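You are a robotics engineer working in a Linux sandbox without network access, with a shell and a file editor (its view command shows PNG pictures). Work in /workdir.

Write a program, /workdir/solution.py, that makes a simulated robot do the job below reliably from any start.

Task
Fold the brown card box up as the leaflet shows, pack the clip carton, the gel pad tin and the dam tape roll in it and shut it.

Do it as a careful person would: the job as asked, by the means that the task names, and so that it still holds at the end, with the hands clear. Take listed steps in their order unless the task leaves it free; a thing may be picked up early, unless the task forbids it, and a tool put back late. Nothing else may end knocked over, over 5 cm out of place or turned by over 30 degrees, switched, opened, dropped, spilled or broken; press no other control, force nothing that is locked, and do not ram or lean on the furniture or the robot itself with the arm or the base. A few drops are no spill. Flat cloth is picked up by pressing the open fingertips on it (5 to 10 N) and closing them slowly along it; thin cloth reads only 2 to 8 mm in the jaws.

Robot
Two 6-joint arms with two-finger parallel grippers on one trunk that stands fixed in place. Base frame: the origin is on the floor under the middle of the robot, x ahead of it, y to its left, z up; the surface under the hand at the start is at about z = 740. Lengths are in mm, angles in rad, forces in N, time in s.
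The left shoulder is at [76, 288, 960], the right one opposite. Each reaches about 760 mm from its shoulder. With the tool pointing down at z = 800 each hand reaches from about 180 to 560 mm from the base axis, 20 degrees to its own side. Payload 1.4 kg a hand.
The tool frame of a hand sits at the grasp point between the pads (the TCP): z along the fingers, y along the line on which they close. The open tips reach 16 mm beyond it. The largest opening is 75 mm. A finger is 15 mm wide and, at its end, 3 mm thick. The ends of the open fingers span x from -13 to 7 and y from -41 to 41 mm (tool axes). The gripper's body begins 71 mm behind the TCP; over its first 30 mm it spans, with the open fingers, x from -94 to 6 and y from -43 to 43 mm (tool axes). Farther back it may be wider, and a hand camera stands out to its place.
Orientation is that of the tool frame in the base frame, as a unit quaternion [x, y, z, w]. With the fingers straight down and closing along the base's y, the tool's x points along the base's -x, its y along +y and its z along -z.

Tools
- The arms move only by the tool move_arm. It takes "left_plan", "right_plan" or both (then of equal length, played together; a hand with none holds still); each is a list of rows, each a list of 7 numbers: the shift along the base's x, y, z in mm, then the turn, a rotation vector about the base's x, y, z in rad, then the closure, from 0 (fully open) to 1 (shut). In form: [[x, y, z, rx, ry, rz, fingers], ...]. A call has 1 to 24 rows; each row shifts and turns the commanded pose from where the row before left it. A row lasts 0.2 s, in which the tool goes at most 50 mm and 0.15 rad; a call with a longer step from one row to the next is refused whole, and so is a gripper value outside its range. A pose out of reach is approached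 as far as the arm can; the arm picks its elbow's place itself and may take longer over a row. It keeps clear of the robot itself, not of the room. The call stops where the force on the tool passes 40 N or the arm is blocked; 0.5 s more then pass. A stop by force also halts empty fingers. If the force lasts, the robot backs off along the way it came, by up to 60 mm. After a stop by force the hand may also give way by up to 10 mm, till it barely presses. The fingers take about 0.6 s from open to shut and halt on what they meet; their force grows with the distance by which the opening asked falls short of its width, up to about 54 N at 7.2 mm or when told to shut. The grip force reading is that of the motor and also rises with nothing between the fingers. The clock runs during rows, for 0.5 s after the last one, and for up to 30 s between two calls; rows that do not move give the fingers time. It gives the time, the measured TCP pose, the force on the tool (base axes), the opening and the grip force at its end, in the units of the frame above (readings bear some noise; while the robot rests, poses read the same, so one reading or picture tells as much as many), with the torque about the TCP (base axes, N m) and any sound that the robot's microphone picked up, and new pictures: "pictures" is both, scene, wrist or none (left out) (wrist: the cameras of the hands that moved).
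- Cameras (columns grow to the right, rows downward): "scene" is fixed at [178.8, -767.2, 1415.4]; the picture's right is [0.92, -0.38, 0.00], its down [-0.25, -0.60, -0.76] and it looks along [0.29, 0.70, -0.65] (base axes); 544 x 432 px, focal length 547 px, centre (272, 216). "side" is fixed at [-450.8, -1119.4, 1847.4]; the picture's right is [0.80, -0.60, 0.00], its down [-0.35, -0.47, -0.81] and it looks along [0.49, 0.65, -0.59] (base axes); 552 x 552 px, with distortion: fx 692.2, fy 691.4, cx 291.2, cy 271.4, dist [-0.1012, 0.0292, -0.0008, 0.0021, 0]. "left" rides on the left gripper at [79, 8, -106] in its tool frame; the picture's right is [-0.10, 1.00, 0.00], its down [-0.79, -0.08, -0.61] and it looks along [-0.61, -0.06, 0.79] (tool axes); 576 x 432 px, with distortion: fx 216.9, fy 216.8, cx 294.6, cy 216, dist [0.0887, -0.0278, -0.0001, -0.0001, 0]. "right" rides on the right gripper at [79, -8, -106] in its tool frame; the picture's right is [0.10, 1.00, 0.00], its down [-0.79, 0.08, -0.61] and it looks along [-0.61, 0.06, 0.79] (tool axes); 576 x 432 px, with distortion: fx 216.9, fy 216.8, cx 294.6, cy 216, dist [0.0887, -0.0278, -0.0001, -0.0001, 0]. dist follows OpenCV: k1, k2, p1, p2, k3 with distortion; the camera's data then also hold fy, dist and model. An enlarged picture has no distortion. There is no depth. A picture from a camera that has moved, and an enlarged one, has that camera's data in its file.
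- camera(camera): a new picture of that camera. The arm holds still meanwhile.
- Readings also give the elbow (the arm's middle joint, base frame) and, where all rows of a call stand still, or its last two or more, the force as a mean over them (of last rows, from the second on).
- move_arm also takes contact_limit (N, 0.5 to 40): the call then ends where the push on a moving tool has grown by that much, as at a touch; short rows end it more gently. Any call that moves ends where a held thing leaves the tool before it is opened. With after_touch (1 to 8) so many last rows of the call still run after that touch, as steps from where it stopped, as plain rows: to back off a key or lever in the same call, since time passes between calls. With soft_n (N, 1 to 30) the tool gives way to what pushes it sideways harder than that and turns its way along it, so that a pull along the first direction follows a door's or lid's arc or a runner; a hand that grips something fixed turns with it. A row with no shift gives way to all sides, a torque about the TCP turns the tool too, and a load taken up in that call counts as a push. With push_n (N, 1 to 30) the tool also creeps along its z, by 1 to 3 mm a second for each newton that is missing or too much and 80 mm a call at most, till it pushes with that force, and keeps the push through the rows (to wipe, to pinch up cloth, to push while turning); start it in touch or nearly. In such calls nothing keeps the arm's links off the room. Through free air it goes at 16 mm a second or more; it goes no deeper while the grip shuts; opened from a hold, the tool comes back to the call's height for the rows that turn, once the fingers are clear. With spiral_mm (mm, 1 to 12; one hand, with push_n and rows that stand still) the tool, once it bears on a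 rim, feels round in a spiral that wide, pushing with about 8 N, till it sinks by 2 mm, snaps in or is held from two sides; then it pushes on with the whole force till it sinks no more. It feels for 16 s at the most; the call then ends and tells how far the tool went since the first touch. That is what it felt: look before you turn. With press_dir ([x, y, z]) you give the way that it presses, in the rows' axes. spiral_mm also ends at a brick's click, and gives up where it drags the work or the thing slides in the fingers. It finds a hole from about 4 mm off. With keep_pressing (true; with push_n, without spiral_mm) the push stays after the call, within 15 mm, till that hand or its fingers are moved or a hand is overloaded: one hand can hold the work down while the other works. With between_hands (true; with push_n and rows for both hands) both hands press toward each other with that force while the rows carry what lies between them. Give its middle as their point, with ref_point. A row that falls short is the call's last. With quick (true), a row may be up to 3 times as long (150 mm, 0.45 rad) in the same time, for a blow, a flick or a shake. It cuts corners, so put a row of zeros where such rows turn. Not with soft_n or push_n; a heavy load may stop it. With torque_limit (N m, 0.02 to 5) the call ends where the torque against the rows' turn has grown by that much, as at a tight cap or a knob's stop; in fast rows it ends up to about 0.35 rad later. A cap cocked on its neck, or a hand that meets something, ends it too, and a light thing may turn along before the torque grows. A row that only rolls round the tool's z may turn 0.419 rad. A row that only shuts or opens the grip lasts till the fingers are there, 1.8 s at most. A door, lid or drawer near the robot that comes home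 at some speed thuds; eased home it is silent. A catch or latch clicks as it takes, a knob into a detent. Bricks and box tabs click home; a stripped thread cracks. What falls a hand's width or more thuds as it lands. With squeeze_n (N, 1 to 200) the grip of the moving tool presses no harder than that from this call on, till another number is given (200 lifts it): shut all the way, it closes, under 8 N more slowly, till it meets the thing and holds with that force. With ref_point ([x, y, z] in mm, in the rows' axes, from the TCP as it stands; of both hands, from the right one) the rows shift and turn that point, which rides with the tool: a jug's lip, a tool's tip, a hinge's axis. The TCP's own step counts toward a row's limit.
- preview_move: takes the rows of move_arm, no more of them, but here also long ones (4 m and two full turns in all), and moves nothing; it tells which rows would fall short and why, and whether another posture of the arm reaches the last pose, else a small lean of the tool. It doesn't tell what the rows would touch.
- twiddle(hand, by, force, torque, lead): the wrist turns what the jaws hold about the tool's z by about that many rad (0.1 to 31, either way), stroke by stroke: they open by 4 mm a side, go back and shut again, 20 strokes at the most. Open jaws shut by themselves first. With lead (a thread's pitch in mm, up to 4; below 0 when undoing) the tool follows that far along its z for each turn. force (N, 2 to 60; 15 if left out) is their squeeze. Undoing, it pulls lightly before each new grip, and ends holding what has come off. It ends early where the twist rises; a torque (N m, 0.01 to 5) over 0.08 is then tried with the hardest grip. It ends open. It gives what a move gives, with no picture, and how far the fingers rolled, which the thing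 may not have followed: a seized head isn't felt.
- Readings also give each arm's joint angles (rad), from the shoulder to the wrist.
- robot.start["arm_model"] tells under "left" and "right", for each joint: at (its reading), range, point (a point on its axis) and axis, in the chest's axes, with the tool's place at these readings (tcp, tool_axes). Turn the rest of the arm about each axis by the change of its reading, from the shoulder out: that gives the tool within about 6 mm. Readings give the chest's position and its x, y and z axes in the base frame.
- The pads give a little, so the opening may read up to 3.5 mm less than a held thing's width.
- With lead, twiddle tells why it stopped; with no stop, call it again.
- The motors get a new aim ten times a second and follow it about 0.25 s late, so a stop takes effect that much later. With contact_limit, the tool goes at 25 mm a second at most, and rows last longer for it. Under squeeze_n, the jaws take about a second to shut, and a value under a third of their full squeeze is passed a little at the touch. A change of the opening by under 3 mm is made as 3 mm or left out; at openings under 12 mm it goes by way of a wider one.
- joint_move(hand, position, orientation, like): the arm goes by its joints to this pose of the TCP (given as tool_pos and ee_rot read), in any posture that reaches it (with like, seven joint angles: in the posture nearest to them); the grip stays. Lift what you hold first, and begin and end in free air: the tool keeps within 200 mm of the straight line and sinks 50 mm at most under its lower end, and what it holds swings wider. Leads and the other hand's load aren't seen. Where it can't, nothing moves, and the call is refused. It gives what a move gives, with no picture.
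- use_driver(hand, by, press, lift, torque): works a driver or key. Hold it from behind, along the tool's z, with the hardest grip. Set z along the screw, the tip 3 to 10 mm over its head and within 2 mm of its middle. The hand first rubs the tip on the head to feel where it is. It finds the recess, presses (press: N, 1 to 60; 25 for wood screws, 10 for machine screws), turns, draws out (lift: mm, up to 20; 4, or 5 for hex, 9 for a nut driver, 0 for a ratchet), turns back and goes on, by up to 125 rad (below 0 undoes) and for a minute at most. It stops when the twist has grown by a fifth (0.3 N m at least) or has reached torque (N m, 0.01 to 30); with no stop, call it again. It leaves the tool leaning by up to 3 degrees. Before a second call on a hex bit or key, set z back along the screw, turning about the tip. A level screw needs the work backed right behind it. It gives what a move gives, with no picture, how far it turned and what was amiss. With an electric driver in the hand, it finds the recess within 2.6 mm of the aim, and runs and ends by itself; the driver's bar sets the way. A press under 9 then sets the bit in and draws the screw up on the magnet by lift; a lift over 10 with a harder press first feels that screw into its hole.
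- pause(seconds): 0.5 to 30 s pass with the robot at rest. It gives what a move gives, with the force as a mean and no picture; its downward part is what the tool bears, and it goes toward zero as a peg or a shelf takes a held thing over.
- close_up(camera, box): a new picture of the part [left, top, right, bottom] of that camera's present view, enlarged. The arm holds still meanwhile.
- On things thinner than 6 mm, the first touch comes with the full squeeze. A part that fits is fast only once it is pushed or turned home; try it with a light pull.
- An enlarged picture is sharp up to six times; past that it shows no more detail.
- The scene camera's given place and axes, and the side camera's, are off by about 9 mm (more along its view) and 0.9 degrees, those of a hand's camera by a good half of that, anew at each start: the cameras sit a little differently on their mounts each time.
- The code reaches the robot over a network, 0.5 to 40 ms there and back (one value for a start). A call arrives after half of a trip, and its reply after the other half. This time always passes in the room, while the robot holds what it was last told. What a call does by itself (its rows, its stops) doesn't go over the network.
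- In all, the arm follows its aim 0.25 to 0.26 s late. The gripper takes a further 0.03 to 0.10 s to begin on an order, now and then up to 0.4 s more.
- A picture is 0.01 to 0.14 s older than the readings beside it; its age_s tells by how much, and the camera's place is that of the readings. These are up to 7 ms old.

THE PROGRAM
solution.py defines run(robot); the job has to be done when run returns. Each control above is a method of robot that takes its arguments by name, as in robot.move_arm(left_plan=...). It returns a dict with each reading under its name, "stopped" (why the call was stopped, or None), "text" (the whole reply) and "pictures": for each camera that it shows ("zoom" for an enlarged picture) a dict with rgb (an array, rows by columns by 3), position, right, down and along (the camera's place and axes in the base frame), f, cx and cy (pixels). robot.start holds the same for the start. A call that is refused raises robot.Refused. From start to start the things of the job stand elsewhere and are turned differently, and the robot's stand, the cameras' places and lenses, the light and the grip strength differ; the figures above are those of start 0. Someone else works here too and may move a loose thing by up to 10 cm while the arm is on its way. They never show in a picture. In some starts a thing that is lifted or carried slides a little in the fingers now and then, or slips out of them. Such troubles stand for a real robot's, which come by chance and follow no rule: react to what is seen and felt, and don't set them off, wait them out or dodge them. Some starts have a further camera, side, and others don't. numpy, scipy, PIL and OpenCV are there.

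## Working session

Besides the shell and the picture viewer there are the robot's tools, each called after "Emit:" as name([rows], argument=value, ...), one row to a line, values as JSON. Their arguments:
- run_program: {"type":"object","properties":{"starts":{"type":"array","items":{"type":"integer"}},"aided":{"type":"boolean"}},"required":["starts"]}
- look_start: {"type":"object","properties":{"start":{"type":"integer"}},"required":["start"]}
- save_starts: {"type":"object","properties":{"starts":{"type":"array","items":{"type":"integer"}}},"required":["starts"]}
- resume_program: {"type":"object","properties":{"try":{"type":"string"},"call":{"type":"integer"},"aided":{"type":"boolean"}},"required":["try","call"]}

Start 0 reads:
clock: 0.0
left_tool_pos: [325.5, 75.2, 952.8]
left_ee_rot: [0.004, 1.0, 0.001, 0.005]
left_ft_force: [0.4, 1.4, -0.4]
left_wrist_torque: [0.0, -0.02, 0.01]
left_width: 74.9
left_grasp_force: 0.0
left_joint angles: [0.632, 0.424, 0.0, 1.415, 1.295, 1.578, 0.623]
left_elbow: [163.9, 224.1, 1201.1]
right_tool_pos: [343.5, -191.6, 951.7]
right_ee_rot: [-0.003, 1.0, 0.007, 0.001]
right_ft_force: [0.0, -0.8, -0.1]
right_wrist_torque: [0.0, 0.02, 0.01]
right_width: 74.9
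right_grasp_force: 0.2
right_joint angles: [0.314, 0.278, 0.0, 1.618, 1.239, 1.559, 0.309]
right_elbow: [148.0, -270.9, 1214.0]
chest position: [0.2, 0.1, 960.0]
chest axes: [[1.0, 0.0, 0.0], [0.0, 1.0, 0.0], [0.0, 0.0, 1.0]]
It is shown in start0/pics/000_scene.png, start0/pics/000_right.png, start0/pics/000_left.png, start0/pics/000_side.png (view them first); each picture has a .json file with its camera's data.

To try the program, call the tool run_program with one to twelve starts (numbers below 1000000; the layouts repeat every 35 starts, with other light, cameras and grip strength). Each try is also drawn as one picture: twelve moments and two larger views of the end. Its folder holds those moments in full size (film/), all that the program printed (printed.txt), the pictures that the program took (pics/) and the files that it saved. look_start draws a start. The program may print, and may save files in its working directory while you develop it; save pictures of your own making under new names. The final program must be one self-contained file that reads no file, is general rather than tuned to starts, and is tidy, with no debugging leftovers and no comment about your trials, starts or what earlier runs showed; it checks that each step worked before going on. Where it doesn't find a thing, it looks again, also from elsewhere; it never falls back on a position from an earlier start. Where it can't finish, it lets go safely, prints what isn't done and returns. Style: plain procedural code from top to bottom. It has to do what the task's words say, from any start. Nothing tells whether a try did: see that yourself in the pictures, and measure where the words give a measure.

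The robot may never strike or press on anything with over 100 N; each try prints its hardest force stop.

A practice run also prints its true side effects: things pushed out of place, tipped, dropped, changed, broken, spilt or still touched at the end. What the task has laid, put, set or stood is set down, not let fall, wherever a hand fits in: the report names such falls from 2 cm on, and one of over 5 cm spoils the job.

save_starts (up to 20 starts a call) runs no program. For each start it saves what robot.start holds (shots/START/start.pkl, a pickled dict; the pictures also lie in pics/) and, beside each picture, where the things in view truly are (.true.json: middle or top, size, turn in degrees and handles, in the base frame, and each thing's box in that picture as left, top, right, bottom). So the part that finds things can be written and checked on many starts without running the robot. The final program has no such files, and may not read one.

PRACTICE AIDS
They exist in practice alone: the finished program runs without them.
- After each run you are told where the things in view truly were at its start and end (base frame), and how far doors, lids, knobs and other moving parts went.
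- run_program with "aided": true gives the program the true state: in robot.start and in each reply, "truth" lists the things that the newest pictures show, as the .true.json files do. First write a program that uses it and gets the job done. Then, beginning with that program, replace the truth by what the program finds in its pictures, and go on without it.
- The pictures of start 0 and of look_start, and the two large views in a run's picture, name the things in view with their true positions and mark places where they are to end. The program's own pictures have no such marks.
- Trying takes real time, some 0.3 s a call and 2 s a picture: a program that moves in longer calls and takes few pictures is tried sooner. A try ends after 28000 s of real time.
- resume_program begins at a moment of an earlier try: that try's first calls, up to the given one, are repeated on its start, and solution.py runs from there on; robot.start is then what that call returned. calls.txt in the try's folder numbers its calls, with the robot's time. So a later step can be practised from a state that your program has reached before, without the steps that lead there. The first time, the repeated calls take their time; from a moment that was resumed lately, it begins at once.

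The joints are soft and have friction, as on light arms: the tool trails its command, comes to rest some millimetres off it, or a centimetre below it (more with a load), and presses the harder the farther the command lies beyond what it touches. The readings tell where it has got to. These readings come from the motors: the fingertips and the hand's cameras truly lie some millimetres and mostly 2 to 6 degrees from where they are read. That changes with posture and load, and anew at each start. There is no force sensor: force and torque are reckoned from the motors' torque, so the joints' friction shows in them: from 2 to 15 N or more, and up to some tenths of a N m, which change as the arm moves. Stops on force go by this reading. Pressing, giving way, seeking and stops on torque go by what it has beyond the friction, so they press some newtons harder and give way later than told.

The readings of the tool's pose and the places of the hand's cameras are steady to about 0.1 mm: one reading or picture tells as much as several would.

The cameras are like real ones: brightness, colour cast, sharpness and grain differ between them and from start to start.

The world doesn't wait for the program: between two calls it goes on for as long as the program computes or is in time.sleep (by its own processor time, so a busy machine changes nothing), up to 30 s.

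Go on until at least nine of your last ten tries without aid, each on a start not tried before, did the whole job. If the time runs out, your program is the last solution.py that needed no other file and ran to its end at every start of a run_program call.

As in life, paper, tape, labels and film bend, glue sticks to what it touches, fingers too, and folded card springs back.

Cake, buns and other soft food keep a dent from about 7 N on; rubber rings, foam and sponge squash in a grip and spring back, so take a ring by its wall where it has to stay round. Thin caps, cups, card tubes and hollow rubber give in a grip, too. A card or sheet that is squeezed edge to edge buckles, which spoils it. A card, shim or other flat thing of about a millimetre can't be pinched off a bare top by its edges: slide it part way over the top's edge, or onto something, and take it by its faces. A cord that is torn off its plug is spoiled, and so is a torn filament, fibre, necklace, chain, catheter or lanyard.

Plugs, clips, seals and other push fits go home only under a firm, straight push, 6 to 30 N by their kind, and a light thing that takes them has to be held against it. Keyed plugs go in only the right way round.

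```bash
cd /workdir; ls -laR . | head -50; cat start0/pics/*.json; nproc; python3 -c "import cv2, scipy, numpy; print(cv2.__version__, scipy.__version__, numpy.__version__)"; pip list 2>/dev/null
```

```text
.:
total 16
drwxr-xr-x  4 agent agent 4096 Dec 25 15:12 .
drwxr-xr-x 22 root  root  4096 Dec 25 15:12 ..
drwxr-xr-x  2 agent agent 4096 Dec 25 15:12 pics
drwxr-xr-x  3 agent agent 4096 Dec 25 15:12 start0

./pics:
total 8
drwxr-xr-x 2 agent agent 4096 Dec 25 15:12 .
drwxr-xr-x 4 agent agent 4096 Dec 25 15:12 ..

./start0:
total 12
drwxr-xr-x 3 agent agent 4096 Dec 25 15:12 .
drwxr-xr-x 4 agent agent 4096 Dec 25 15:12 ..
drwxr-xr-x 2 agent agent 4096 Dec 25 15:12 pics

./start0/pics:
total 1536
drwxr-xr-x 2 agent agent   4096 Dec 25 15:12 .
drwxr-xr-x 3 agent agent   4096 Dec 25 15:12 ..
-rw-r--r-- 1 agent agent    274 Jan  1  1970 000_left.json
-rw-r--r-- 1 agent agent 307016 Jan  1  1970 000_left.png
-rw-r--r-- 1 agent agent    275 Jan  1  1970 000_right.json
-rw-r--r-- 1 agent agent 397837 Jan  1  1970 000_right.png
-rw-r--r-- 1 agent agent    197 Jan  1  1970 000_scene.json
-rw-r--r-- 1 agent agent 378118 Jan  1  1970 000_scene.png
-rw-r--r-- 1 agent agent    278 Jan  1  1970 000_side.json
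-rw-r--r-- 1 agent agent 458170 Jan  1  1970 000_side.png
{"position": [244.0, 83.3, 1057.9], "right": [0.1063, 0.9943, 0.0019], "down": [0.7801, -0.0846, 0.62], "along": [0.6166, -0.0643, -0.7846], "f": 216.9, "cx": 294.6, "cy": 216.0, "fy": 216.8, "dist": [0.0887, -0.0278, -0.0001, -0.0001, 0], "model": "radial", "age_s": 0.128}{"position": [263.4, -201.0, 1059.0], "right": [-0.103, 0.9946, 0.013], "down": [0.7858, 0.0734, 0.6141], "along": [0.6099, 0.0735, -0.7891], "f": 216.9, "cx": 294.6, "cy": 216.0, "fy": 216.8, "dist": [0.0887, -0.0278, -0.0001, -0.0001, 0], "model": "radial", "age_s": 0.125}{"position": [178.8, -767.2, 1415.4], "right": [0.9238, -0.3828, 0.0], "down": [-0.2481, -0.5987, -0.7615], "along": [0.2915, 0.7035, -0.6481], "f": 546.7, "cx": 272.0, "cy": 216.0, "age_s": 0.132}{"position": [-450.8, -1119.4, 1847.4], "right": [0.7976, -0.6032, 0.0], "down": [-0.3544, -0.4687, -0.8092], "along": [0.4881, 0.6454, -0.5876], "f": 692.2, "cx": 291.2, "cy": 271.4, "fy": 691.4, "dist": [-0.1012, 0.0292, -0.0008, 0.0021, 0], "model": "radial", "age_s": 0.127}2
4.12.0 1.16.1 2.3.5
```

View /workdir/start0/pics/000_scene.png

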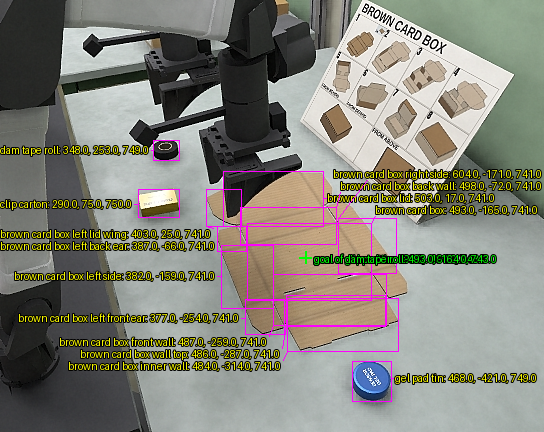

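View /workdir/start0/pics/000_right.png

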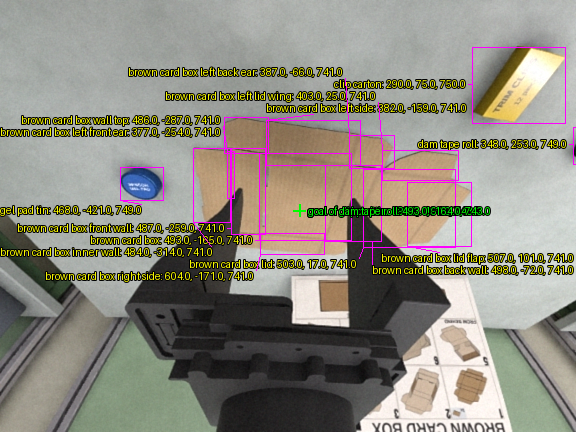

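View /workdir/start0/pics/000_left.png

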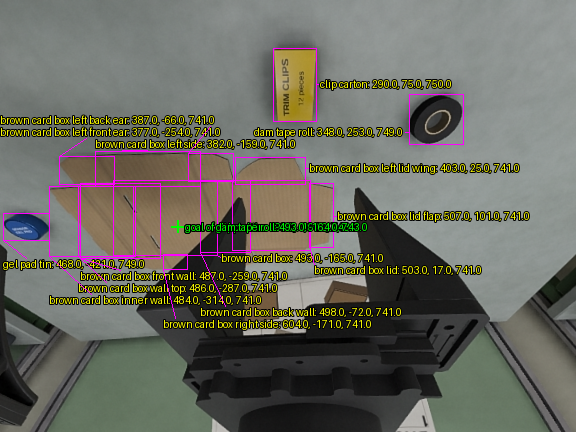

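View /workdir/start0/pics/000_side.png

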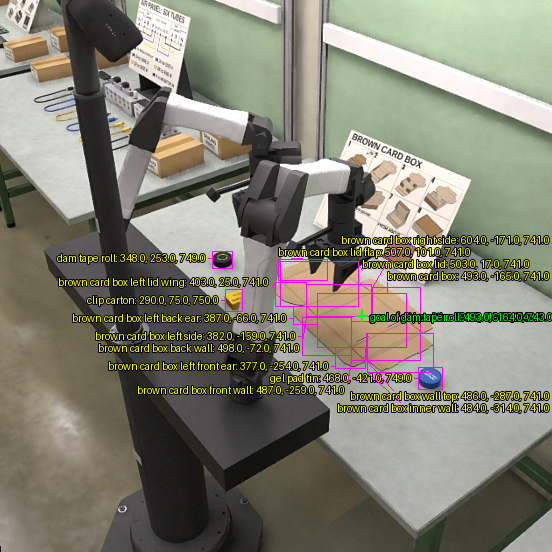

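Emit:
save_starts(starts=[0,1,2,3,4,5,6,7,8,9,10,11,12,13,14,15,16,17,18,19])

```text
shots/0: start.pkl, pics/000_scene.true.json, pics/000_right.true.json, pics/000_left.true.json, pics/000_side.true.json
shots/1: start.pkl, pics/000_scene.true.json, pics/000_right.true.json, pics/000_left.true.json, pics/000_side.true.json
shots/2: start.pkl, pics/000_scene.true.json, pics/000_right.true.json, pics/000_left.true.json, pics/000_side.true.json
shots/3: start.pkl, pics/000_scene.true.json, pics/000_right.true.json, pics/000_left.true.json, pics/000_side.true.json
shots/4: start.pkl, pics/000_scene.true.json, pics/000_right.true.json, pics/000_left.true.json, pics/000_side.true.json
shots/5: start.pkl, pics/000_scene.true.json, pics/000_right.true.json, pics/000_left.true.json, pics/000_side.true.json
shots/6: start.pkl, pics/000_scene.true.json, pics/000_right.true.json, pics/000_left.true.json, pics/000_side.true.json
shots/7: start.pkl, pics/000_scene.true.json, pics/000_right.true.json, pics/000_left.true.json, pics/000_side.true.json
shots/8: start.pkl, pics/000_scene.true.json, pics/000_right.true.json, pics/000_left.true.json, pics/000_side.true.json
shots/9: start.pkl, pics/000_scene.true.json, pics/000_right.true.json, pics/000_left.true.json, pics/000_side.true.json
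shots/10: start.pkl, pics/000_scene.true.json, pics/000_right.true.json, pics/000_left.true.json, pics/000_side.true.json
shots/11: start.pkl, pics/000_scene.true.json, pics/000_right.true.json, pics/000_left.true.json, pics/000_side.true.json
shots/12: start.pkl, pics/000_scene.true.json, pics/000_right.true.json, pics/000_left.true.json, pics/000_side.true.json
shots/13: start.pkl, pics/000_scene.true.json, pics/000_right.true.json, pics/000_left.true.json, pics/000_side.true.json
shots/14: start.pkl, pics/000_scene.true.json, pics/000_right.true.json, pics/000_left.true.json, pics/000_side.true.json
shots/15: start.pkl, pics/000_scene.true.json, pics/000_right.true.json, pics/000_left.true.json, pics/000_side.true.json
shots/16: start.pkl, pics/000_scene.true.json, pics/000_right.true.json, pics/000_left.true.json, pics/000_side.true.json
shots/17: start.pkl, pics/000_scene.true.json, pics/000_right.true.json, pics/000_left.true.json, pics/000_side.true.json
shots/18: start.pkl, pics/000_scene.true.json, pics/000_right.true.json, pics/000_left.true.json, pics/000_side.true.json
shots/19: start.pkl, pics/000_scene.true.json, pics/000_right.true.json, pics/000_left.true.json, pics/000_side.true.json
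```

```bash
cd /workdir; cat > solution.py <<'EOF'
import numpy as np
def run(robot):
    print(robot.start.keys())
    for k,v in robot.start.items():
        if k!='pictures': print(k, v)
    print([a for a in dir(robot) if not a.startswith('_')])
    robot.close_up(camera='scene', box=[310,0,520,170])
    robot.close_up(camera='scene', box=[330,10,430,90])
    robot.close_up(camera='scene', box=[400,30,510,120])
    robot.close_up(camera='scene', box=[310,55,410,135])
    robot.close_up(camera='scene', box=[370,80,480,170])
    robot.close_up(camera='scene', box=[310,95,410,175])
    robot.close_up(camera='scene', box=[190,160,420,360])
    r=robot.close_up(camera='scene', box=[230,250,400,360])
    print(r)
EOF
```

```text
(no output)
```

Emit:
run_program(starts=[0], aided=true)

```text
start 0: the program ran to its end; ended at 0 s after 8 calls; force stops 0; side effects: none; picture: runs/002_start0/film.png
truly, at the start (base frame, mm): brown card box middle [493.0, -165.0, 741.0], turned -3.0 degrees; clip carton middle [290.0, 75.0, 750.0], turned 175.0 degrees; brown card box inside top [493.0, -164.0, 743.0], turned -3.0 degrees; gel pad tin middle [468.0, -421.0, 749.0], turned 92.0 degrees; dam tape roll middle [348.0, 253.0, 749.0], turned -4.0 degrees; brown card box left side middle [382.0, -159.0, 741.0], turned to -0.0 degrees (shut 90.0, open 0.0); brown card box left front ear middle [377.0, -254.0, 741.0], turned to -0.0 degrees (shut 90.0, open 0.0); brown card box left lid wing middle [403.0, 25.0, 741.0], turned to 0.0 degrees (shut 90.0, open 0.0); brown card box left back ear middle [387.0, -66.0, 741.0], turned to 0.0 degrees (shut 90.0, open 0.0); brown card box front wall middle [487.0, -259.0, 741.0], turned to -0.0 degrees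 (shut 90.0, open 0.0); brown card box wall top middle [486.0, -287.0, 741.0], turned to -0.0 degrees (shut 90.0, open 0.0); brown card box lid flap middle [507.0, 101.0, 741.0], turned to 0.0 degrees (shut 90.0, open 0.0); brown card box lid middle [503.0, 17.0, 741.0], turned to -0.0 degrees (shut 90.0, open 0.0); brown card box inner wall middle [484.0, -314.0, 741.0], turned to 0.0 degrees (shut 90.0, open 0.0); brown card box back wall middle [498.0, -72.0, 741.0], turned to -0.0 degrees (shut 90.0, open 0.0); brown card box right side middle [604.0, -171.0, 741.0], turned to -0.0 degrees (shut 90.0, open 0.0)
truly, at the end (base frame, mm): brown card box middle [493.0, -165.0, 741.0], turned -3.0 degrees; clip carton middle [290.0, 75.0, 750.0], turned 175.0 degrees; brown card box inside top [493.0, -164.0, 743.0], turned -3.0 degrees; gel pad tin middle [468.0, -421.0, 749.0], turned 92.0 degrees; dam tape roll middle [348.0, 253.0, 749.0], turned -4.0 degrees; brown card box left side middle [382.0, -159.0, 741.0], turned to -0.0 degrees (shut 90.0, open 0.0); brown card box left front ear middle [377.0, -254.0, 741.0], turned to -0.0 degrees (shut 90.0, open 0.0); brown card box left lid wing middle [403.0, 25.0, 741.0], turned to 0.0 degrees (shut 90.0, open 0.0); brown card box left back ear middle [387.0, -66.0, 741.0], turned to 0.0 degrees (shut 90.0, open 0.0); brown card box front wall middle [487.0, -259.0, 741.0], turned to -0.0 degrees (shut 90.0, open 0.0); brown card box wall top middle [486.0, -287.0, 741.0], turned to -0.0 degrees (shut 90.0, open 0.0); brown card box lid flap middle [507.0, 101.0, 741.0], turned to 0.0 degrees (shut 90.0, open 0.0); brown card box lid middle [503.0, 17.0, 741.0], turned to -0.0 degrees (shut 90.0, open 0.0);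 brown card box inner wall middle [484.0, -314.0, 741.0], turned to 0.0 degrees (shut 90.0, open 0.0); brown card box back wall middle [498.0, -72.0, 741.0], turned to -0.0 degrees (shut 90.0, open 0.0); brown card box right side middle [604.0, -171.0, 741.0], turned to -0.0 degrees (shut 90.0, open 0.0)
truly, parts that move: brown card box left side turns from 90 (shut) to 0 (open) degrees: -0 at the start, -0 to -0 on the way, -0 at the end; brown card box left front ear turns from 90 (shut) to 0 (open) degrees: -0 at the start, -0 to -0 on the way, -0 at the end; brown card box left lid wing turns from 90 (shut) to 0 (open) degrees: 0 at the start, 0 to 0 on the way, 0 at the end; brown card box left back ear turns from 90 (shut) to 0 (open) degrees: 0 at the start, 0 to 0 on the way, 0 at the end; brown card box front wall turns from 90 (shut) to 0 (open) degrees: -0 at the start, -0 to -0 on the way, -0 at the end; brown card box wall top turns from 90 (shut) to 0 (open) degrees: -0 at the start, -0 to -0 on the way, -0 at the end; brown card box lid flap turns from 90 (shut) to 0 (open) degrees: 0 at the start, 0 to 0 on the way, 0 at the end; brown card box lid turns from 90 (shut) to 0 (open) degrees: -0 at the start, -0 to -0 on the way, -0 at the end
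]}, {'name': 'brown card box wall top', 'centre': [486.0, -287.0, 741.0], 'moves': 'turns', 'axis': [-1.0, 0.06, 0.0], 'pivot': [486.0, -283.0, 741.0], 'now': -0.0, 'shut_open': [90.0, 0.0]}, {'name': 'brown card box lid flap', 'centre': [507.0, 101.0, 741.0], 'handles': [[508.0, 113.0, 741.0]], 'moves': 'turns', 'axis': [1.0, -0.06, 0.0], 'pivot': [506.0, 80.0, 741.0], 'now': 0.0, 'shut_open': [90.0, 0.0]}, {'name': 'brown card box lid', 'centre': [503.0, 17.0, 741.0], 'moves': 'turns', 'axis': [1.0, -0.06, 0.0], 'pivot': [499.0, -47.0, 741.0], 'now': -0.0, 'shut_open': [90.0, 0.0]}, {'name': 'brown card box inner wall', 'centre': [484.0, -314.0, 741.0], 'handles': [[484.0, -330.0, 741.0]], 'moves': 'turns', 'axis': [-1.0, 0.06, 0.0], 'pivot': [486.0, -290.0, 741.0], 'now': 0.0, 'shut_open': [90.0, 0.0]}, {'name': 'brown card box back wall', 'centre': [498.0, -72.0, 741.0], 'moves': 'turns', 'axis': [1.0, -0.06, 0.0], 'pivot': [496.0, -96.0, 741.0], 'now': -0.0, 'shut_open': [90.0, 0.0]}, {'name': 'brown card box right side', 'centre': [604.0, -171.0, 741.0], 'moves': 'turns', 'axis': [-0.06, -1.0, 0.0], 'pivot': [579.0, -170.0, 741.0], 'now': -0.0, 'shut_open': [90.0, 0.0]}], 'pictures': {'zoom': {'position': array([ 178.8, -767.2, 1415.4]), 'right': array([ 0.9238, -0.3828,  0.    ]), 'down': array([-0.2481, -0.5987, -0.7615]), 'along': array([ 0.2915,  0.7035, -0.6481]), 'f': 1749.3, 'cx': 134.4, 'cy': -68.8, 'age_s': 0.109, 'rgb': array([[[154, 129, 101],
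        [145, 121,  94],
        [147, 124,  97],
        ...,
        [163, 169, 166],
        [165, 171, 170],
        [164, 170, 168]],

       [[146, 123,  94],
        [147, 123,  95],
        [148, 124,  96],
        ...,
        [165, 171, 167],
        [165, 171, 168],
        [162, 170, 167]],

       [[143, 120,  92],
        [146, 122,  95],
        [147, 122,  96],
        ...,
        [165, 172, 168],
        [165, 173, 168],
        [164, 171, 167]],

       ...,

       [[120, 126, 122],
        [121, 125, 122],
        [121, 126, 122],
        ...,
        [146, 151, 150],
        [146, 152, 149],
        [147, 154, 150]],

       [[118, 124, 119],
        [118, 124, 120],
        [119, 124, 120],
        ...,
        [146, 152, 149],
        [144, 151, 147],
        [146, 153, 147]],

       [[116, 123, 119],
        [119, 126, 122],
        [118, 123, 119],
        ...,
        [146, 151, 149],
        [146, 153, 149],
        [144, 152, 146]]], shape=(432, 544, 3), dtype=uint8)}}}
```

```bash
cd /workdir; ls -R runs | head -60; head -c 9000 runs/002_start0/printed.txt; cat shots/0/pics/000_scene.true.json
```

```text
runs:
002_start0

runs/002_start0:
calls.txt
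film
film.png
pics
printed.txt
solution.py

runs/002_start0/film:
00_0s.png
01_0s.png
02_0s.png
03_0s.png
04_0s.png
05_0s.png
06_0s.png
07_0s.png
08_0s.png
09_0s.png
10_0s.png
11_0s.png

runs/002_start0/pics:
000_left.json
000_left.png
000_right.json
000_right.png
000_scene.json
000_scene.png
000_side.json
000_side.png
001_zoom.json
001_zoom.png
002_zoom.json
002_zoom.png
003_zoom.json
003_zoom.png
004_zoom.json
004_zoom.png
005_zoom.json
005_zoom.png
006_zoom.json
006_zoom.png
007_zoom.json
007_zoom.png
008_zoom.json
008_zoom.png
dict_keys(['stopped', 'text', 'clock', 'left_tool_pos', 'left_ee_rot', 'left_ft_force', 'left_wrist_torque', 'left_width', 'left_grasp_force', 'left_joint angles', 'left_elbow', 'right_tool_pos', 'right_ee_rot', 'right_ft_force', 'right_wrist_torque', 'right_width', 'right_grasp_force', 'right_joint angles', 'right_elbow', 'chest position', 'chest axes', 'truth', 'pictures', 'arm_model'])
stopped None
text clock: 0.0
left_tool_pos: [325.5, 75.2, 952.8]
left_ee_rot: [0.004, 1.0, 0.001, 0.005]
left_ft_force: [0.4, 1.4, -0.4]
left_wrist_torque: [0.0, -0.02, 0.01]
left_width: 74.9
left_grasp_force: 0.0
left_joint angles: [0.632, 0.424, 0.0, 1.415, 1.295, 1.578, 0.623]
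left_elbow: [163.9, 224.1, 1201.1]
right_tool_pos: [343.5, -191.6, 951.7]
right_ee_rot: [-0.003, 1.0, 0.007, 0.001]
right_ft_force: [0.0, -0.8, -0.1]
right_wrist_torque: [0.0, 0.02, 0.01]
right_width: 74.9
right_grasp_force: 0.2
right_joint angles: [0.314, 0.278, 0.0, 1.618, 1.239, 1.559, 0.309]
right_elbow: [148.0, -270.9, 1214.0]
chest position: [0.2, 0.1, 960.0]
chest axes: [[1.0, 0.0, 0.0], [0.0, 1.0, 0.0], [0.0, 0.0, 1.0]]
clock 0.0
left_tool_pos [325.5, 75.2, 952.8]
left_ee_rot [0.004, 1.0, 0.001, 0.005]
left_ft_force [0.4, 1.4, -0.4]
left_wrist_torque [0.0, -0.02, 0.01]
left_width 74.9
left_grasp_force 0.0
left_joint angles [0.632, 0.424, 0.0, 1.415, 1.295, 1.578, 0.623]
left_elbow [163.9, 224.1, 1201.1]
right_tool_pos [343.5, -191.6, 951.7]
right_ee_rot [-0.003, 1.0, 0.007, 0.001]
right_ft_force [0.0, -0.8, -0.1]
right_wrist_torque [0.0, 0.02, 0.01]
right_width 74.9
right_grasp_force 0.2
right_joint angles [0.314, 0.278, 0.0, 1.618, 1.239, 1.559, 0.309]
right_elbow [148.0, -270.9, 1214.0]
chest position [0.2, 0.1, 960.0]
chest axes [[1.0, 0.0, 0.0], [0.0, 1.0, 0.0], [0.0, 0.0, 1.0]]
truth [{'name': 'brown card box', 'centre': [493.0, -165.0, 741.0], 'size': [173.0, 138.0, 3.0], 'yaw': -3.0, 'tilt': 0, 'foot_top_z': [740.0, 743.0]}, {'name': 'clip carton', 'centre': [290.0, 75.0, 750.0], 'size': [70.0, 45.0, 21.0], 'yaw': 175.0, 'tilt': 0, 'foot_top_z': [740.0, 761.0]}, {'name': 'brown card box inside', 'top': [493.0, -164.0, 743.0], 'size': [146.0, 101.0], 'yaw': -3.0}, {'name': 'gel pad tin', 'centre': [468.0, -421.0, 749.0], 'size': [51.0, 51.0, 19.0], 'yaw': 92.0, 'tilt': 0, 'foot_top_z': [740.0, 759.0]}, {'name': 'dam tape roll', 'centre': [348.0, 253.0, 749.0], 'size': [54.0, 54.0, 18.0], 'yaw': -4.0, 'tilt': 0, 'foot_top_z': [740.0, 758.0]}, {'name': 'brown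 card box left side', 'centre': [382.0, -159.0, 741.0], 'moves': 'turns', 'axis': [0.06, 1.0, 0.0], 'pivot': [406.0, -160.0, 741.0], 'now': -0.0, 'shut_open': [90.0, 0.0]}, {'name': 'brown card box left front ear', 'centre': [377.0, -254.0, 741.0], 'handles': [[385.0, -277.0, 741.0]], 'moves': 'turns', 'axis': [-1.0, 0.06, 0.0], 'pivot': [377.0, -225.0, 741.0], 'now': -0.0, 'shut_open': [90.0, 0.0]}, {'name': 'brown card box left lid wing', 'centre': [403.0, 25.0, 741.0], 'handles': [[389.0, 37.0, 741.0]], 'moves': 'turns', 'axis': [0.06, 1.0, 0.0], 'pivot': [421.0, 21.0, 741.0], 'now': 0.0, 'shut_open': [90.0, 0.0]}, {'name': 'brown card box left back ear', 'centre': [387.0, -66.0, 741.0], 'handles': [[398.0, -46.0, 741.0]], 'moves': 'turns', 'axis': [1.0, -0.06, 0.0], 'pivot': [385.0, -94.0, 741.0], 'now': 0.0, 'shut_open': [90.0, 0.0]}, {'name': 'brown card box front wall', 'centre': [487.0, -259.0, 741.0], 'moves': 'turns', 'axis': [-1.0, 0.06, 0.0], 'pivot': [489.0, -234.0, 741.0], 'now': -0.0, 'shut_open': [90.0, 0.0]}, {'name': 'brown card box wall top', 'centre': [486.0, -287.0, 741.0], 'moves': 'turns', 'axis': [-1.0, 0.06, 0.0], 'pivot': [486.0, -283.0, 741.0], 'now': -0.0, 'shut_open': [90.0, 0.0]}, {'name': 'brown card box lid flap', 'centre': [507.0, 101.0, 741.0], 'handles': [[508.0, 113.0, 741.0]], 'moves': 'turns', 'axis': [1.0, -0.06, 0.0], 'pivot': [506.0, 80.0, 741.0], 'now': 0.0, 'shut_open': [90.0, 0.0]}, {'name': 'brown card box lid', 'centre': [503.0, 17.0, 741.0], 'moves': 'turns', 'axis': [1.0, -0.06, 0.0], 'pivot': [499.0, -47.0, 741.0], 'now': -0.0, 'shut_open': [90.0, 0.0]}, {'name': 'brown card box inner wall', 'centre': [484.0, -314.0, 741.0], 'handles': [[484.0, -330.0, 741.0]], 'moves': 'turns', 'axis': [-1.0, 0.06, 0.0], 'pivot': [486.0,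 -290.0, 741.0], 'now': 0.0, 'shut_open': [90.0, 0.0]}, {'name': 'brown card box back wall', 'centre': [498.0, -72.0, 741.0], 'moves': 'turns', 'axis': [1.0, -0.06, 0.0], 'pivot': [496.0, -96.0, 741.0], 'now': -0.0, 'shut_open': [90.0, 0.0]}, {'name': 'brown card box right side', 'centre': [604.0, -171.0, 741.0], 'moves': 'turns', 'axis': [-0.06, -1.0, 0.0], 'pivot': [579.0, -170.0, 741.0], 'now': -0.0, 'shut_open': [90.0, 0.0]}]
arm_model {'left': {'at': [0.63181, 0.42446, 0.0, 1.41494, 1.29503, 1.57725, 0.62256], 'range': [[-2.58309, 3.01942], [-1.53589, 2.05949], [0.0, 0.0], [0.03491, 3.05433], [-1.53589, 1.53589], [0.03491, 3.10669], [-2.05949, 2.05949]], 'point': [[60.0, 300.0, -40.9], [76.1, 288.2, 0.0], [76.1, 288.2, 0.0], [163.9, 224.0, 240.6], [367.3, 75.0, 233.4], [399.6, 51.4, 159.7], [368.1, 74.8, 124.1]], 'axis': [[0.0, 0.0, -1.0], [0.5906, 0.807, 0.0], [0.0, 0.0, 0.0], [0.5906, 0.807, 0.0], [0.5906, 0.807, 0.0], [0.8069, -0.5906, 0.0072], [-0.0097, -0.001, 1.0]], 'slides': [False, False, False, False, False, False, False], 'tcp': [325.4, 75.3, -7.3], 'tool_axes': [[-0.9999, 0.0093, -0.0097], [0.0093, 1.0, 0.0011], [0.0097, 0.001, -1.0]]}, 'right': {'at': [0.31398, 0.27821, 0.0, 1.61879, 1.23971, 1.55858, 0.30892], 'range': [[-2.58309, 3.01942], [-1.53589, 2.05949], [0.0, 0.0], [0.03491, 3.05433], [-1.53589, 1.53589], [0.03491, 3.10669], [-2.05949, 2.05949]], 'point': [[60.0, -300.0, -40.9], [79.0, -293.8, 0.0], [79.0, -293.8, 0.0], [148.0, -271.4, 253.9], [387.0, -193.8, 232.2], [424.9, -181.5, 158.4], [387.4, -193.2, 122.9]], 'axis': [[0.0, 0.0, 1.0], [-0.3089, 0.9511, 0.0], [0.0, 0.0, 0.0], [-0.3089, 0.9511, 0.0], [-0.3089, 0.9511, 0.0], [-0.9511, -0.3088, -0.0049], [0.0009, 0.0131, -0.9999]], 'slides': [False, False, False, False, False, False, False], 'tcp':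 [343.5, -191.7, -8.1], 'tool_axes': [[-1.0, -0.0052, -0.0009], [-0.0052, 0.9999, 0.0131], [0.0009, 0.0131, -0.9999]]}}
['Refused', 'start']
{'stopped': None, 'text': '3.20 times; it has an f, cx and cy of its own', '3.20 times; it has an f, cx and cy of its own': '', 'truth': [{'name': 'brown card box', 'centre': [493.0, -165.0, 741.0], 'size': [173.0, 138.0, 3.0], 'yaw': -3.0, 'tilt': 0, 'foot_top_z': [740.0, 743.0]}, {'name': 'clip carton', 'centre': [290.0, 75.0, 750.0], 'size': [70.0, 45.0, 21.0], 'yaw': 175.0, 'tilt': 0, 'foot_top_z': [740.0, 761.0]}, {'name': 'brown card box inside', 'top': [493.0, -164.0, 743.0], 'size': [146.0, 101.0], 'yaw': -3.0}, {'name': 'gel pad tin', 'centre': [468.0, -421.0, 749.0], 'size': [51.0, 51.0, 19.0], 'yaw': 92.0, 'tilt': 0, 'foot_top_z': [740.0, 759.0]}, {'name': 'dam tape roll', 'centre': [348.0, 253.0, 749.0], 'size': [54.0, 54.0, 18.0], 'yaw': -4.0, 'tilt': 0, 'foot_top_z': [740.0, 758.0]}, {'name': 'brown card box left side', 'centre': [382.0, -159.0, 741.0], 'moves': 'turns', 'axis': [0.06, 1.0, 0.0], 'pivot': [406.0, -160.0, 741.0], 'now': -0.0, 'shut_open': [90.0, 0.0]}, {'name': 'brown card box left front ear', 'centre': [377.0, -254.0, 741.0], 'handles': [[385.0, -277.0, 741.0]], 'moves': 'turns', 'axis': [-1.0, 0.06, 0.0], 'pivot': [377.0, -225.0, 741.0], 'now': -0.0, 'shut_open': [90.0, 0.0]}, {'name': 'brown card box left lid wing', 'centre': [403.0, 25.0, 741.0], 'handles': [[389.0, 37.0, 741.0]], 'moves': 'turns', 'axis': [0.06, 1.0, 0.0], 'pivot': [421.0, 21.0, 741.0], 'now': 0.0, 'shut_open': [90.0, 0.0]}, {'name': 'brown card box left back ear', 'centre': [387.0, -66.0, 741.0], 'handles': [[398.0, -46.0, 741.0]], 'moves': 'turns', 'axis': [1.0, -0.06, 0.0], 'pivot': [385.0, -94.0, 741.0], 'now': 0.0, 'shut_open':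 [90.0, 0.0]}, {'name': 'brown card box front wall', 'centre': [487.0, -259.0, 741.0], 'moves': 'turns', 'axis': [-1.0, 0.06, 0.0], 'pivot': [489.0, -234.0, 741.0], 'now': -0.0, 'shut_open': [90.0, 0.0]}, {'name': 'brown card box wall top', 'centre': [486.0, -287.0, 741.0], 'moves': 'turns', 'axis': [-1.0, 0.06, 0.0], 'pivot': [486.0, -283.0, 741.0], 'now': -0.0, 'shut_open': [90.0, 0.0]}, {'name': 'brown card box lid flap', 'centre': [507.0, 101.0, 741.0], 'handles': [[508.0, 113.0, 741.0]], 'moves': 'turns', 'axis': [1.0, -0.06, 0.0], 'pivot': [506.0, 80.0, 741.0], 'now': 0.0, 'shut_open': [90.0, 0.0]}, {'name': 'brown card box lid', 'centre': [503.0, 17.0, 741.0], 'moves': 'turns', 'axis': [1.0, -0.06, 0.0], 'pivot': [499.0, -47.0, 741.0], 'now': -0.0, 'shut_open': [90.0, 0.0]}, {'name': 'brown card box inner wall', 'centre': [484.0, -314.0, 741.0], 'handles': [[484.0, -330.0, 741.0]], 'moves': 'turns', 'axis': [-1.0, 0.06, 0.0], 'pivot': [486.0, -290.0, 741.0], 'now': 0.0, 'shut_open': [90.0, 0.0]}, {'name': 'brown card box back wall', 'centre': [498.0, -72.0, 741.0], 'moves': 'turns', 'axis': [1.{"time_s": 0.0, "things": [{"name": "brown card box", "centre": [493.0, -165.0, 741.0], "size": [173.0, 138.0, 3.0], "yaw": -3.0, "tilt": 0, "foot_top_z": [740.0, 743.0], "box": [247, 223, 371, 300]}, {"name": "clip carton", "centre": [290.0, 75.0, 750.0], "size": [70.0, 45.0, 21.0], "yaw": 175.0, "tilt": 0, "foot_top_z": [740.0, 761.0], "box": [138, 189, 179, 217]}, {"name": "brown card box inside", "top": [493.0, -164.0, 743.0], "size": [146.0, 101.0], "yaw": -3.0}, {"name": "gel pad tin", "centre": [468.0, -421.0, 749.0], "size": [51.0, 51.0, 19.0], "yaw": 92.0, "tilt": 0, "foot_top_z": [740.0, 759.0], "box": [352, 361, 391, 401]}, {"name": "dam tape roll", "centre": [348.0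, 253.0, 749.0], "size": [54.0, 54.0, 18.0], "yaw": -4.0, "tilt": 0, "foot_top_z": [740.0, 758.0], "box": [153, 140, 179, 160]}, {"name": "brown card box left side", "centre": [382.0, -159.0, 741.0], "moves": "turns", "axis": [0.06, 1.0, 0.0], "pivot": [406.0, -160.0, 741.0], "now": -0.0, "shut_open": [90.0, 0.0], "box": [221, 245, 273, 308]}, {"name": "brown card box left front ear", "centre": [377.0, -254.0, 741.0], "handles": [[385.0, -277.0, 741.0]], "moves": "turns", "axis": [-1.0, 0.06, 0.0], "pivot": [377.0, -225.0, 741.0], "now": -0.0, "shut_open": [90.0, 0.0], "box": [245, 299, 284, 334]}, {"name": "brown card box left lid wing", "centre": [403.0, 25.0, 741.0], "handles": [[389.0, 37.0, 741.0]], "moves": "turns", "axis": [0.06, 1.0, 0.0], "pivot": [421.0, 21.0, 741.0], "now": 0.0, "shut_open": [90.0, 0.0], "box": [206, 189, 241, 226]}, {"name": "brown card box left back ear", "centre": [387.0, -66.0, 741.0], "handles": [[398.0, -46.0, 741.0]], "moves": "turns", "axis": [1.0, -0.06, 0.0], "pivot": [385.0, -94.0, 741.0], "now": 0.0, "shut_open": [90.0, 0.0], "box": [217, 226, 246, 251]}, {"name": "brown card box front wall", "centre": [487.0, -259.0, 741.0], "moves": "turns", "axis": [-1.0, 0.06, 0.0], "pivot": [489.0, -234.0, 741.0], "now": -0.0, "shut_open": [90.0, 0.0], "box": [273, 274, 386, 325]}, {"name": "brown card box wall top", "centre": [486.0, -287.0, 741.0], "moves": "turns", "axis": [-1.0, 0.06, 0.0], "pivot": [486.0, -283.0, 741.0], "now": -0.0, "shut_open": [90.0, 0.0], "box": [286, 295, 385, 326]}, {"name": "brown card box lid flap", "centre": [507.0, 101.0, 741.0], "handles": [[508.0, 113.0, 741.0]], "moves": "turns", "axis": [1.0, -0.06, 0.0], "pivot": [506.0, 80.0, 741.0], "now": 0.0, "shut_open": [90.0, 0.0]}, {"name": "brown card box lid", "centre":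 [503.0, 17.0, 741.0], "moves": "turns", "axis": [1.0, -0.06, 0.0], "pivot": [499.0, -47.0, 741.0], "now": -0.0, "shut_open": [90.0, 0.0], "box": [223, 171, 323, 226]}, {"name": "brown card box inner wall", "centre": [484.0, -314.0, 741.0], "handles": [[484.0, -330.0, 741.0]], "moves": "turns", "axis": [-1.0, 0.06, 0.0], "pivot": [486.0, -290.0, 741.0], "now": 0.0, "shut_open": [90.0, 0.0], "box": [287, 298, 398, 351]}, {"name": "brown card box back wall", "centre": [498.0, -72.0, 741.0], "moves": "turns", "axis": [1.0, -0.06, 0.0], "pivot": [496.0, -96.0, 741.0], "now": -0.0, "shut_open": [90.0, 0.0], "box": [240, 207, 336, 244]}, {"name": "brown card box right side", "centre": [604.0, -171.0, 741.0], "moves": "turns", "axis": [-0.06, -1.0, 0.0], "pivot": [579.0, -170.0, 741.0], "now": -0.0, "shut_open": [90.0, 0.0], "box": [338, 218, 396, 273]}]}
```

View /workdir/runs/002_start0/pics/001_zoom.png

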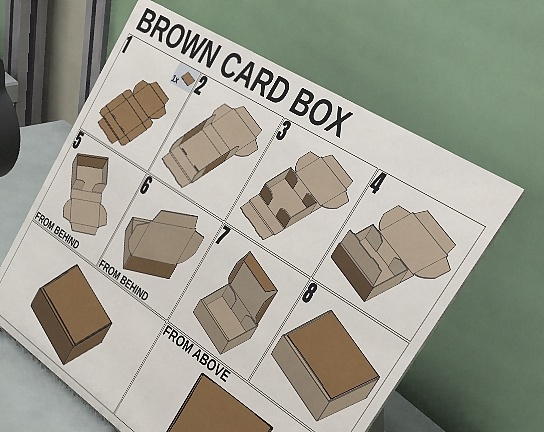

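View /workdir/runs/002_start0/pics/002_zoom.png

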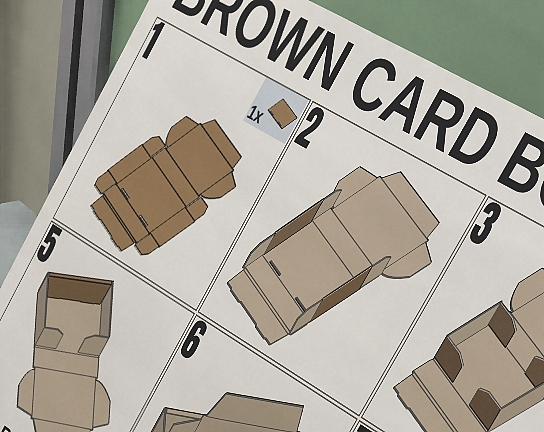

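View /workdir/runs/002_start0/pics/003_zoom.png

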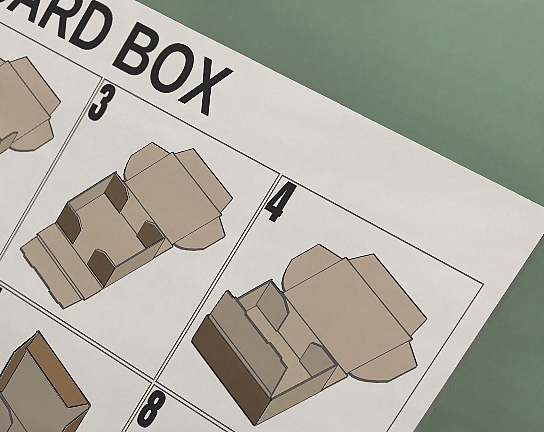

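View /workdir/runs/002_start0/pics/004_zoom.png

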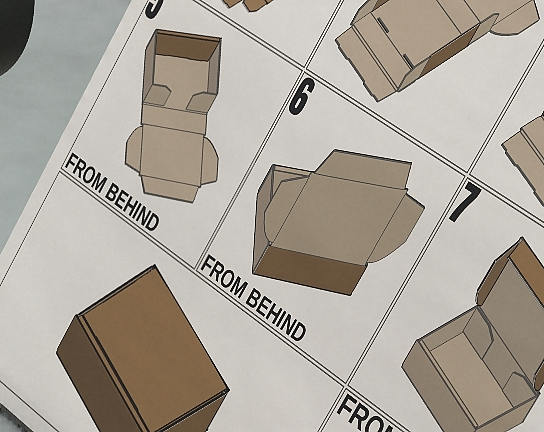

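View /workdir/runs/002_start0/pics/005_zoom.png

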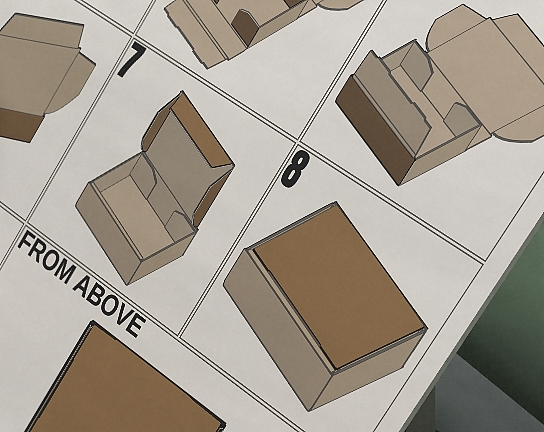

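View /workdir/runs/002_start0/pics/007_zoom.png

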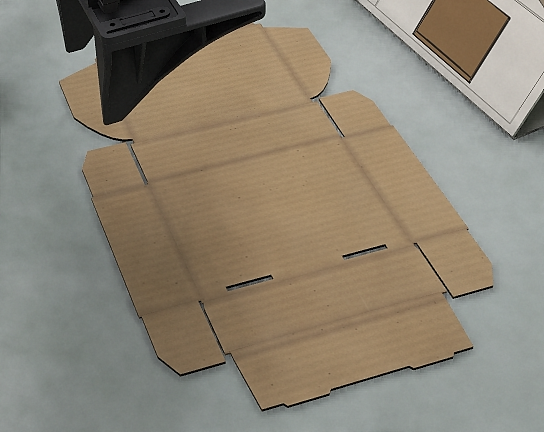

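View /workdir/runs/002_start0/pics/008_zoom.png

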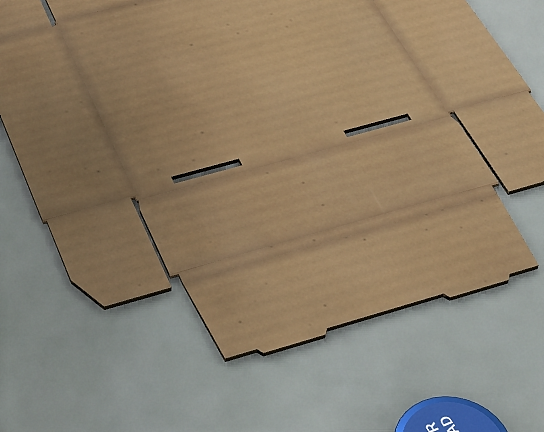

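Emit:
save_starts(starts=[20,21,22])

```text
shots/20: start.pkl, pics/000_scene.true.json, pics/000_right.true.json, pics/000_left.true.json, pics/000_side.true.json
shots/21: start.pkl, pics/000_scene.true.json, pics/000_right.true.json, pics/000_left.true.json, pics/000_side.true.json
shots/22: start.pkl, pics/000_scene.true.json, pics/000_right.true.json, pics/000_left.true.json, pics/000_side.true.json
```

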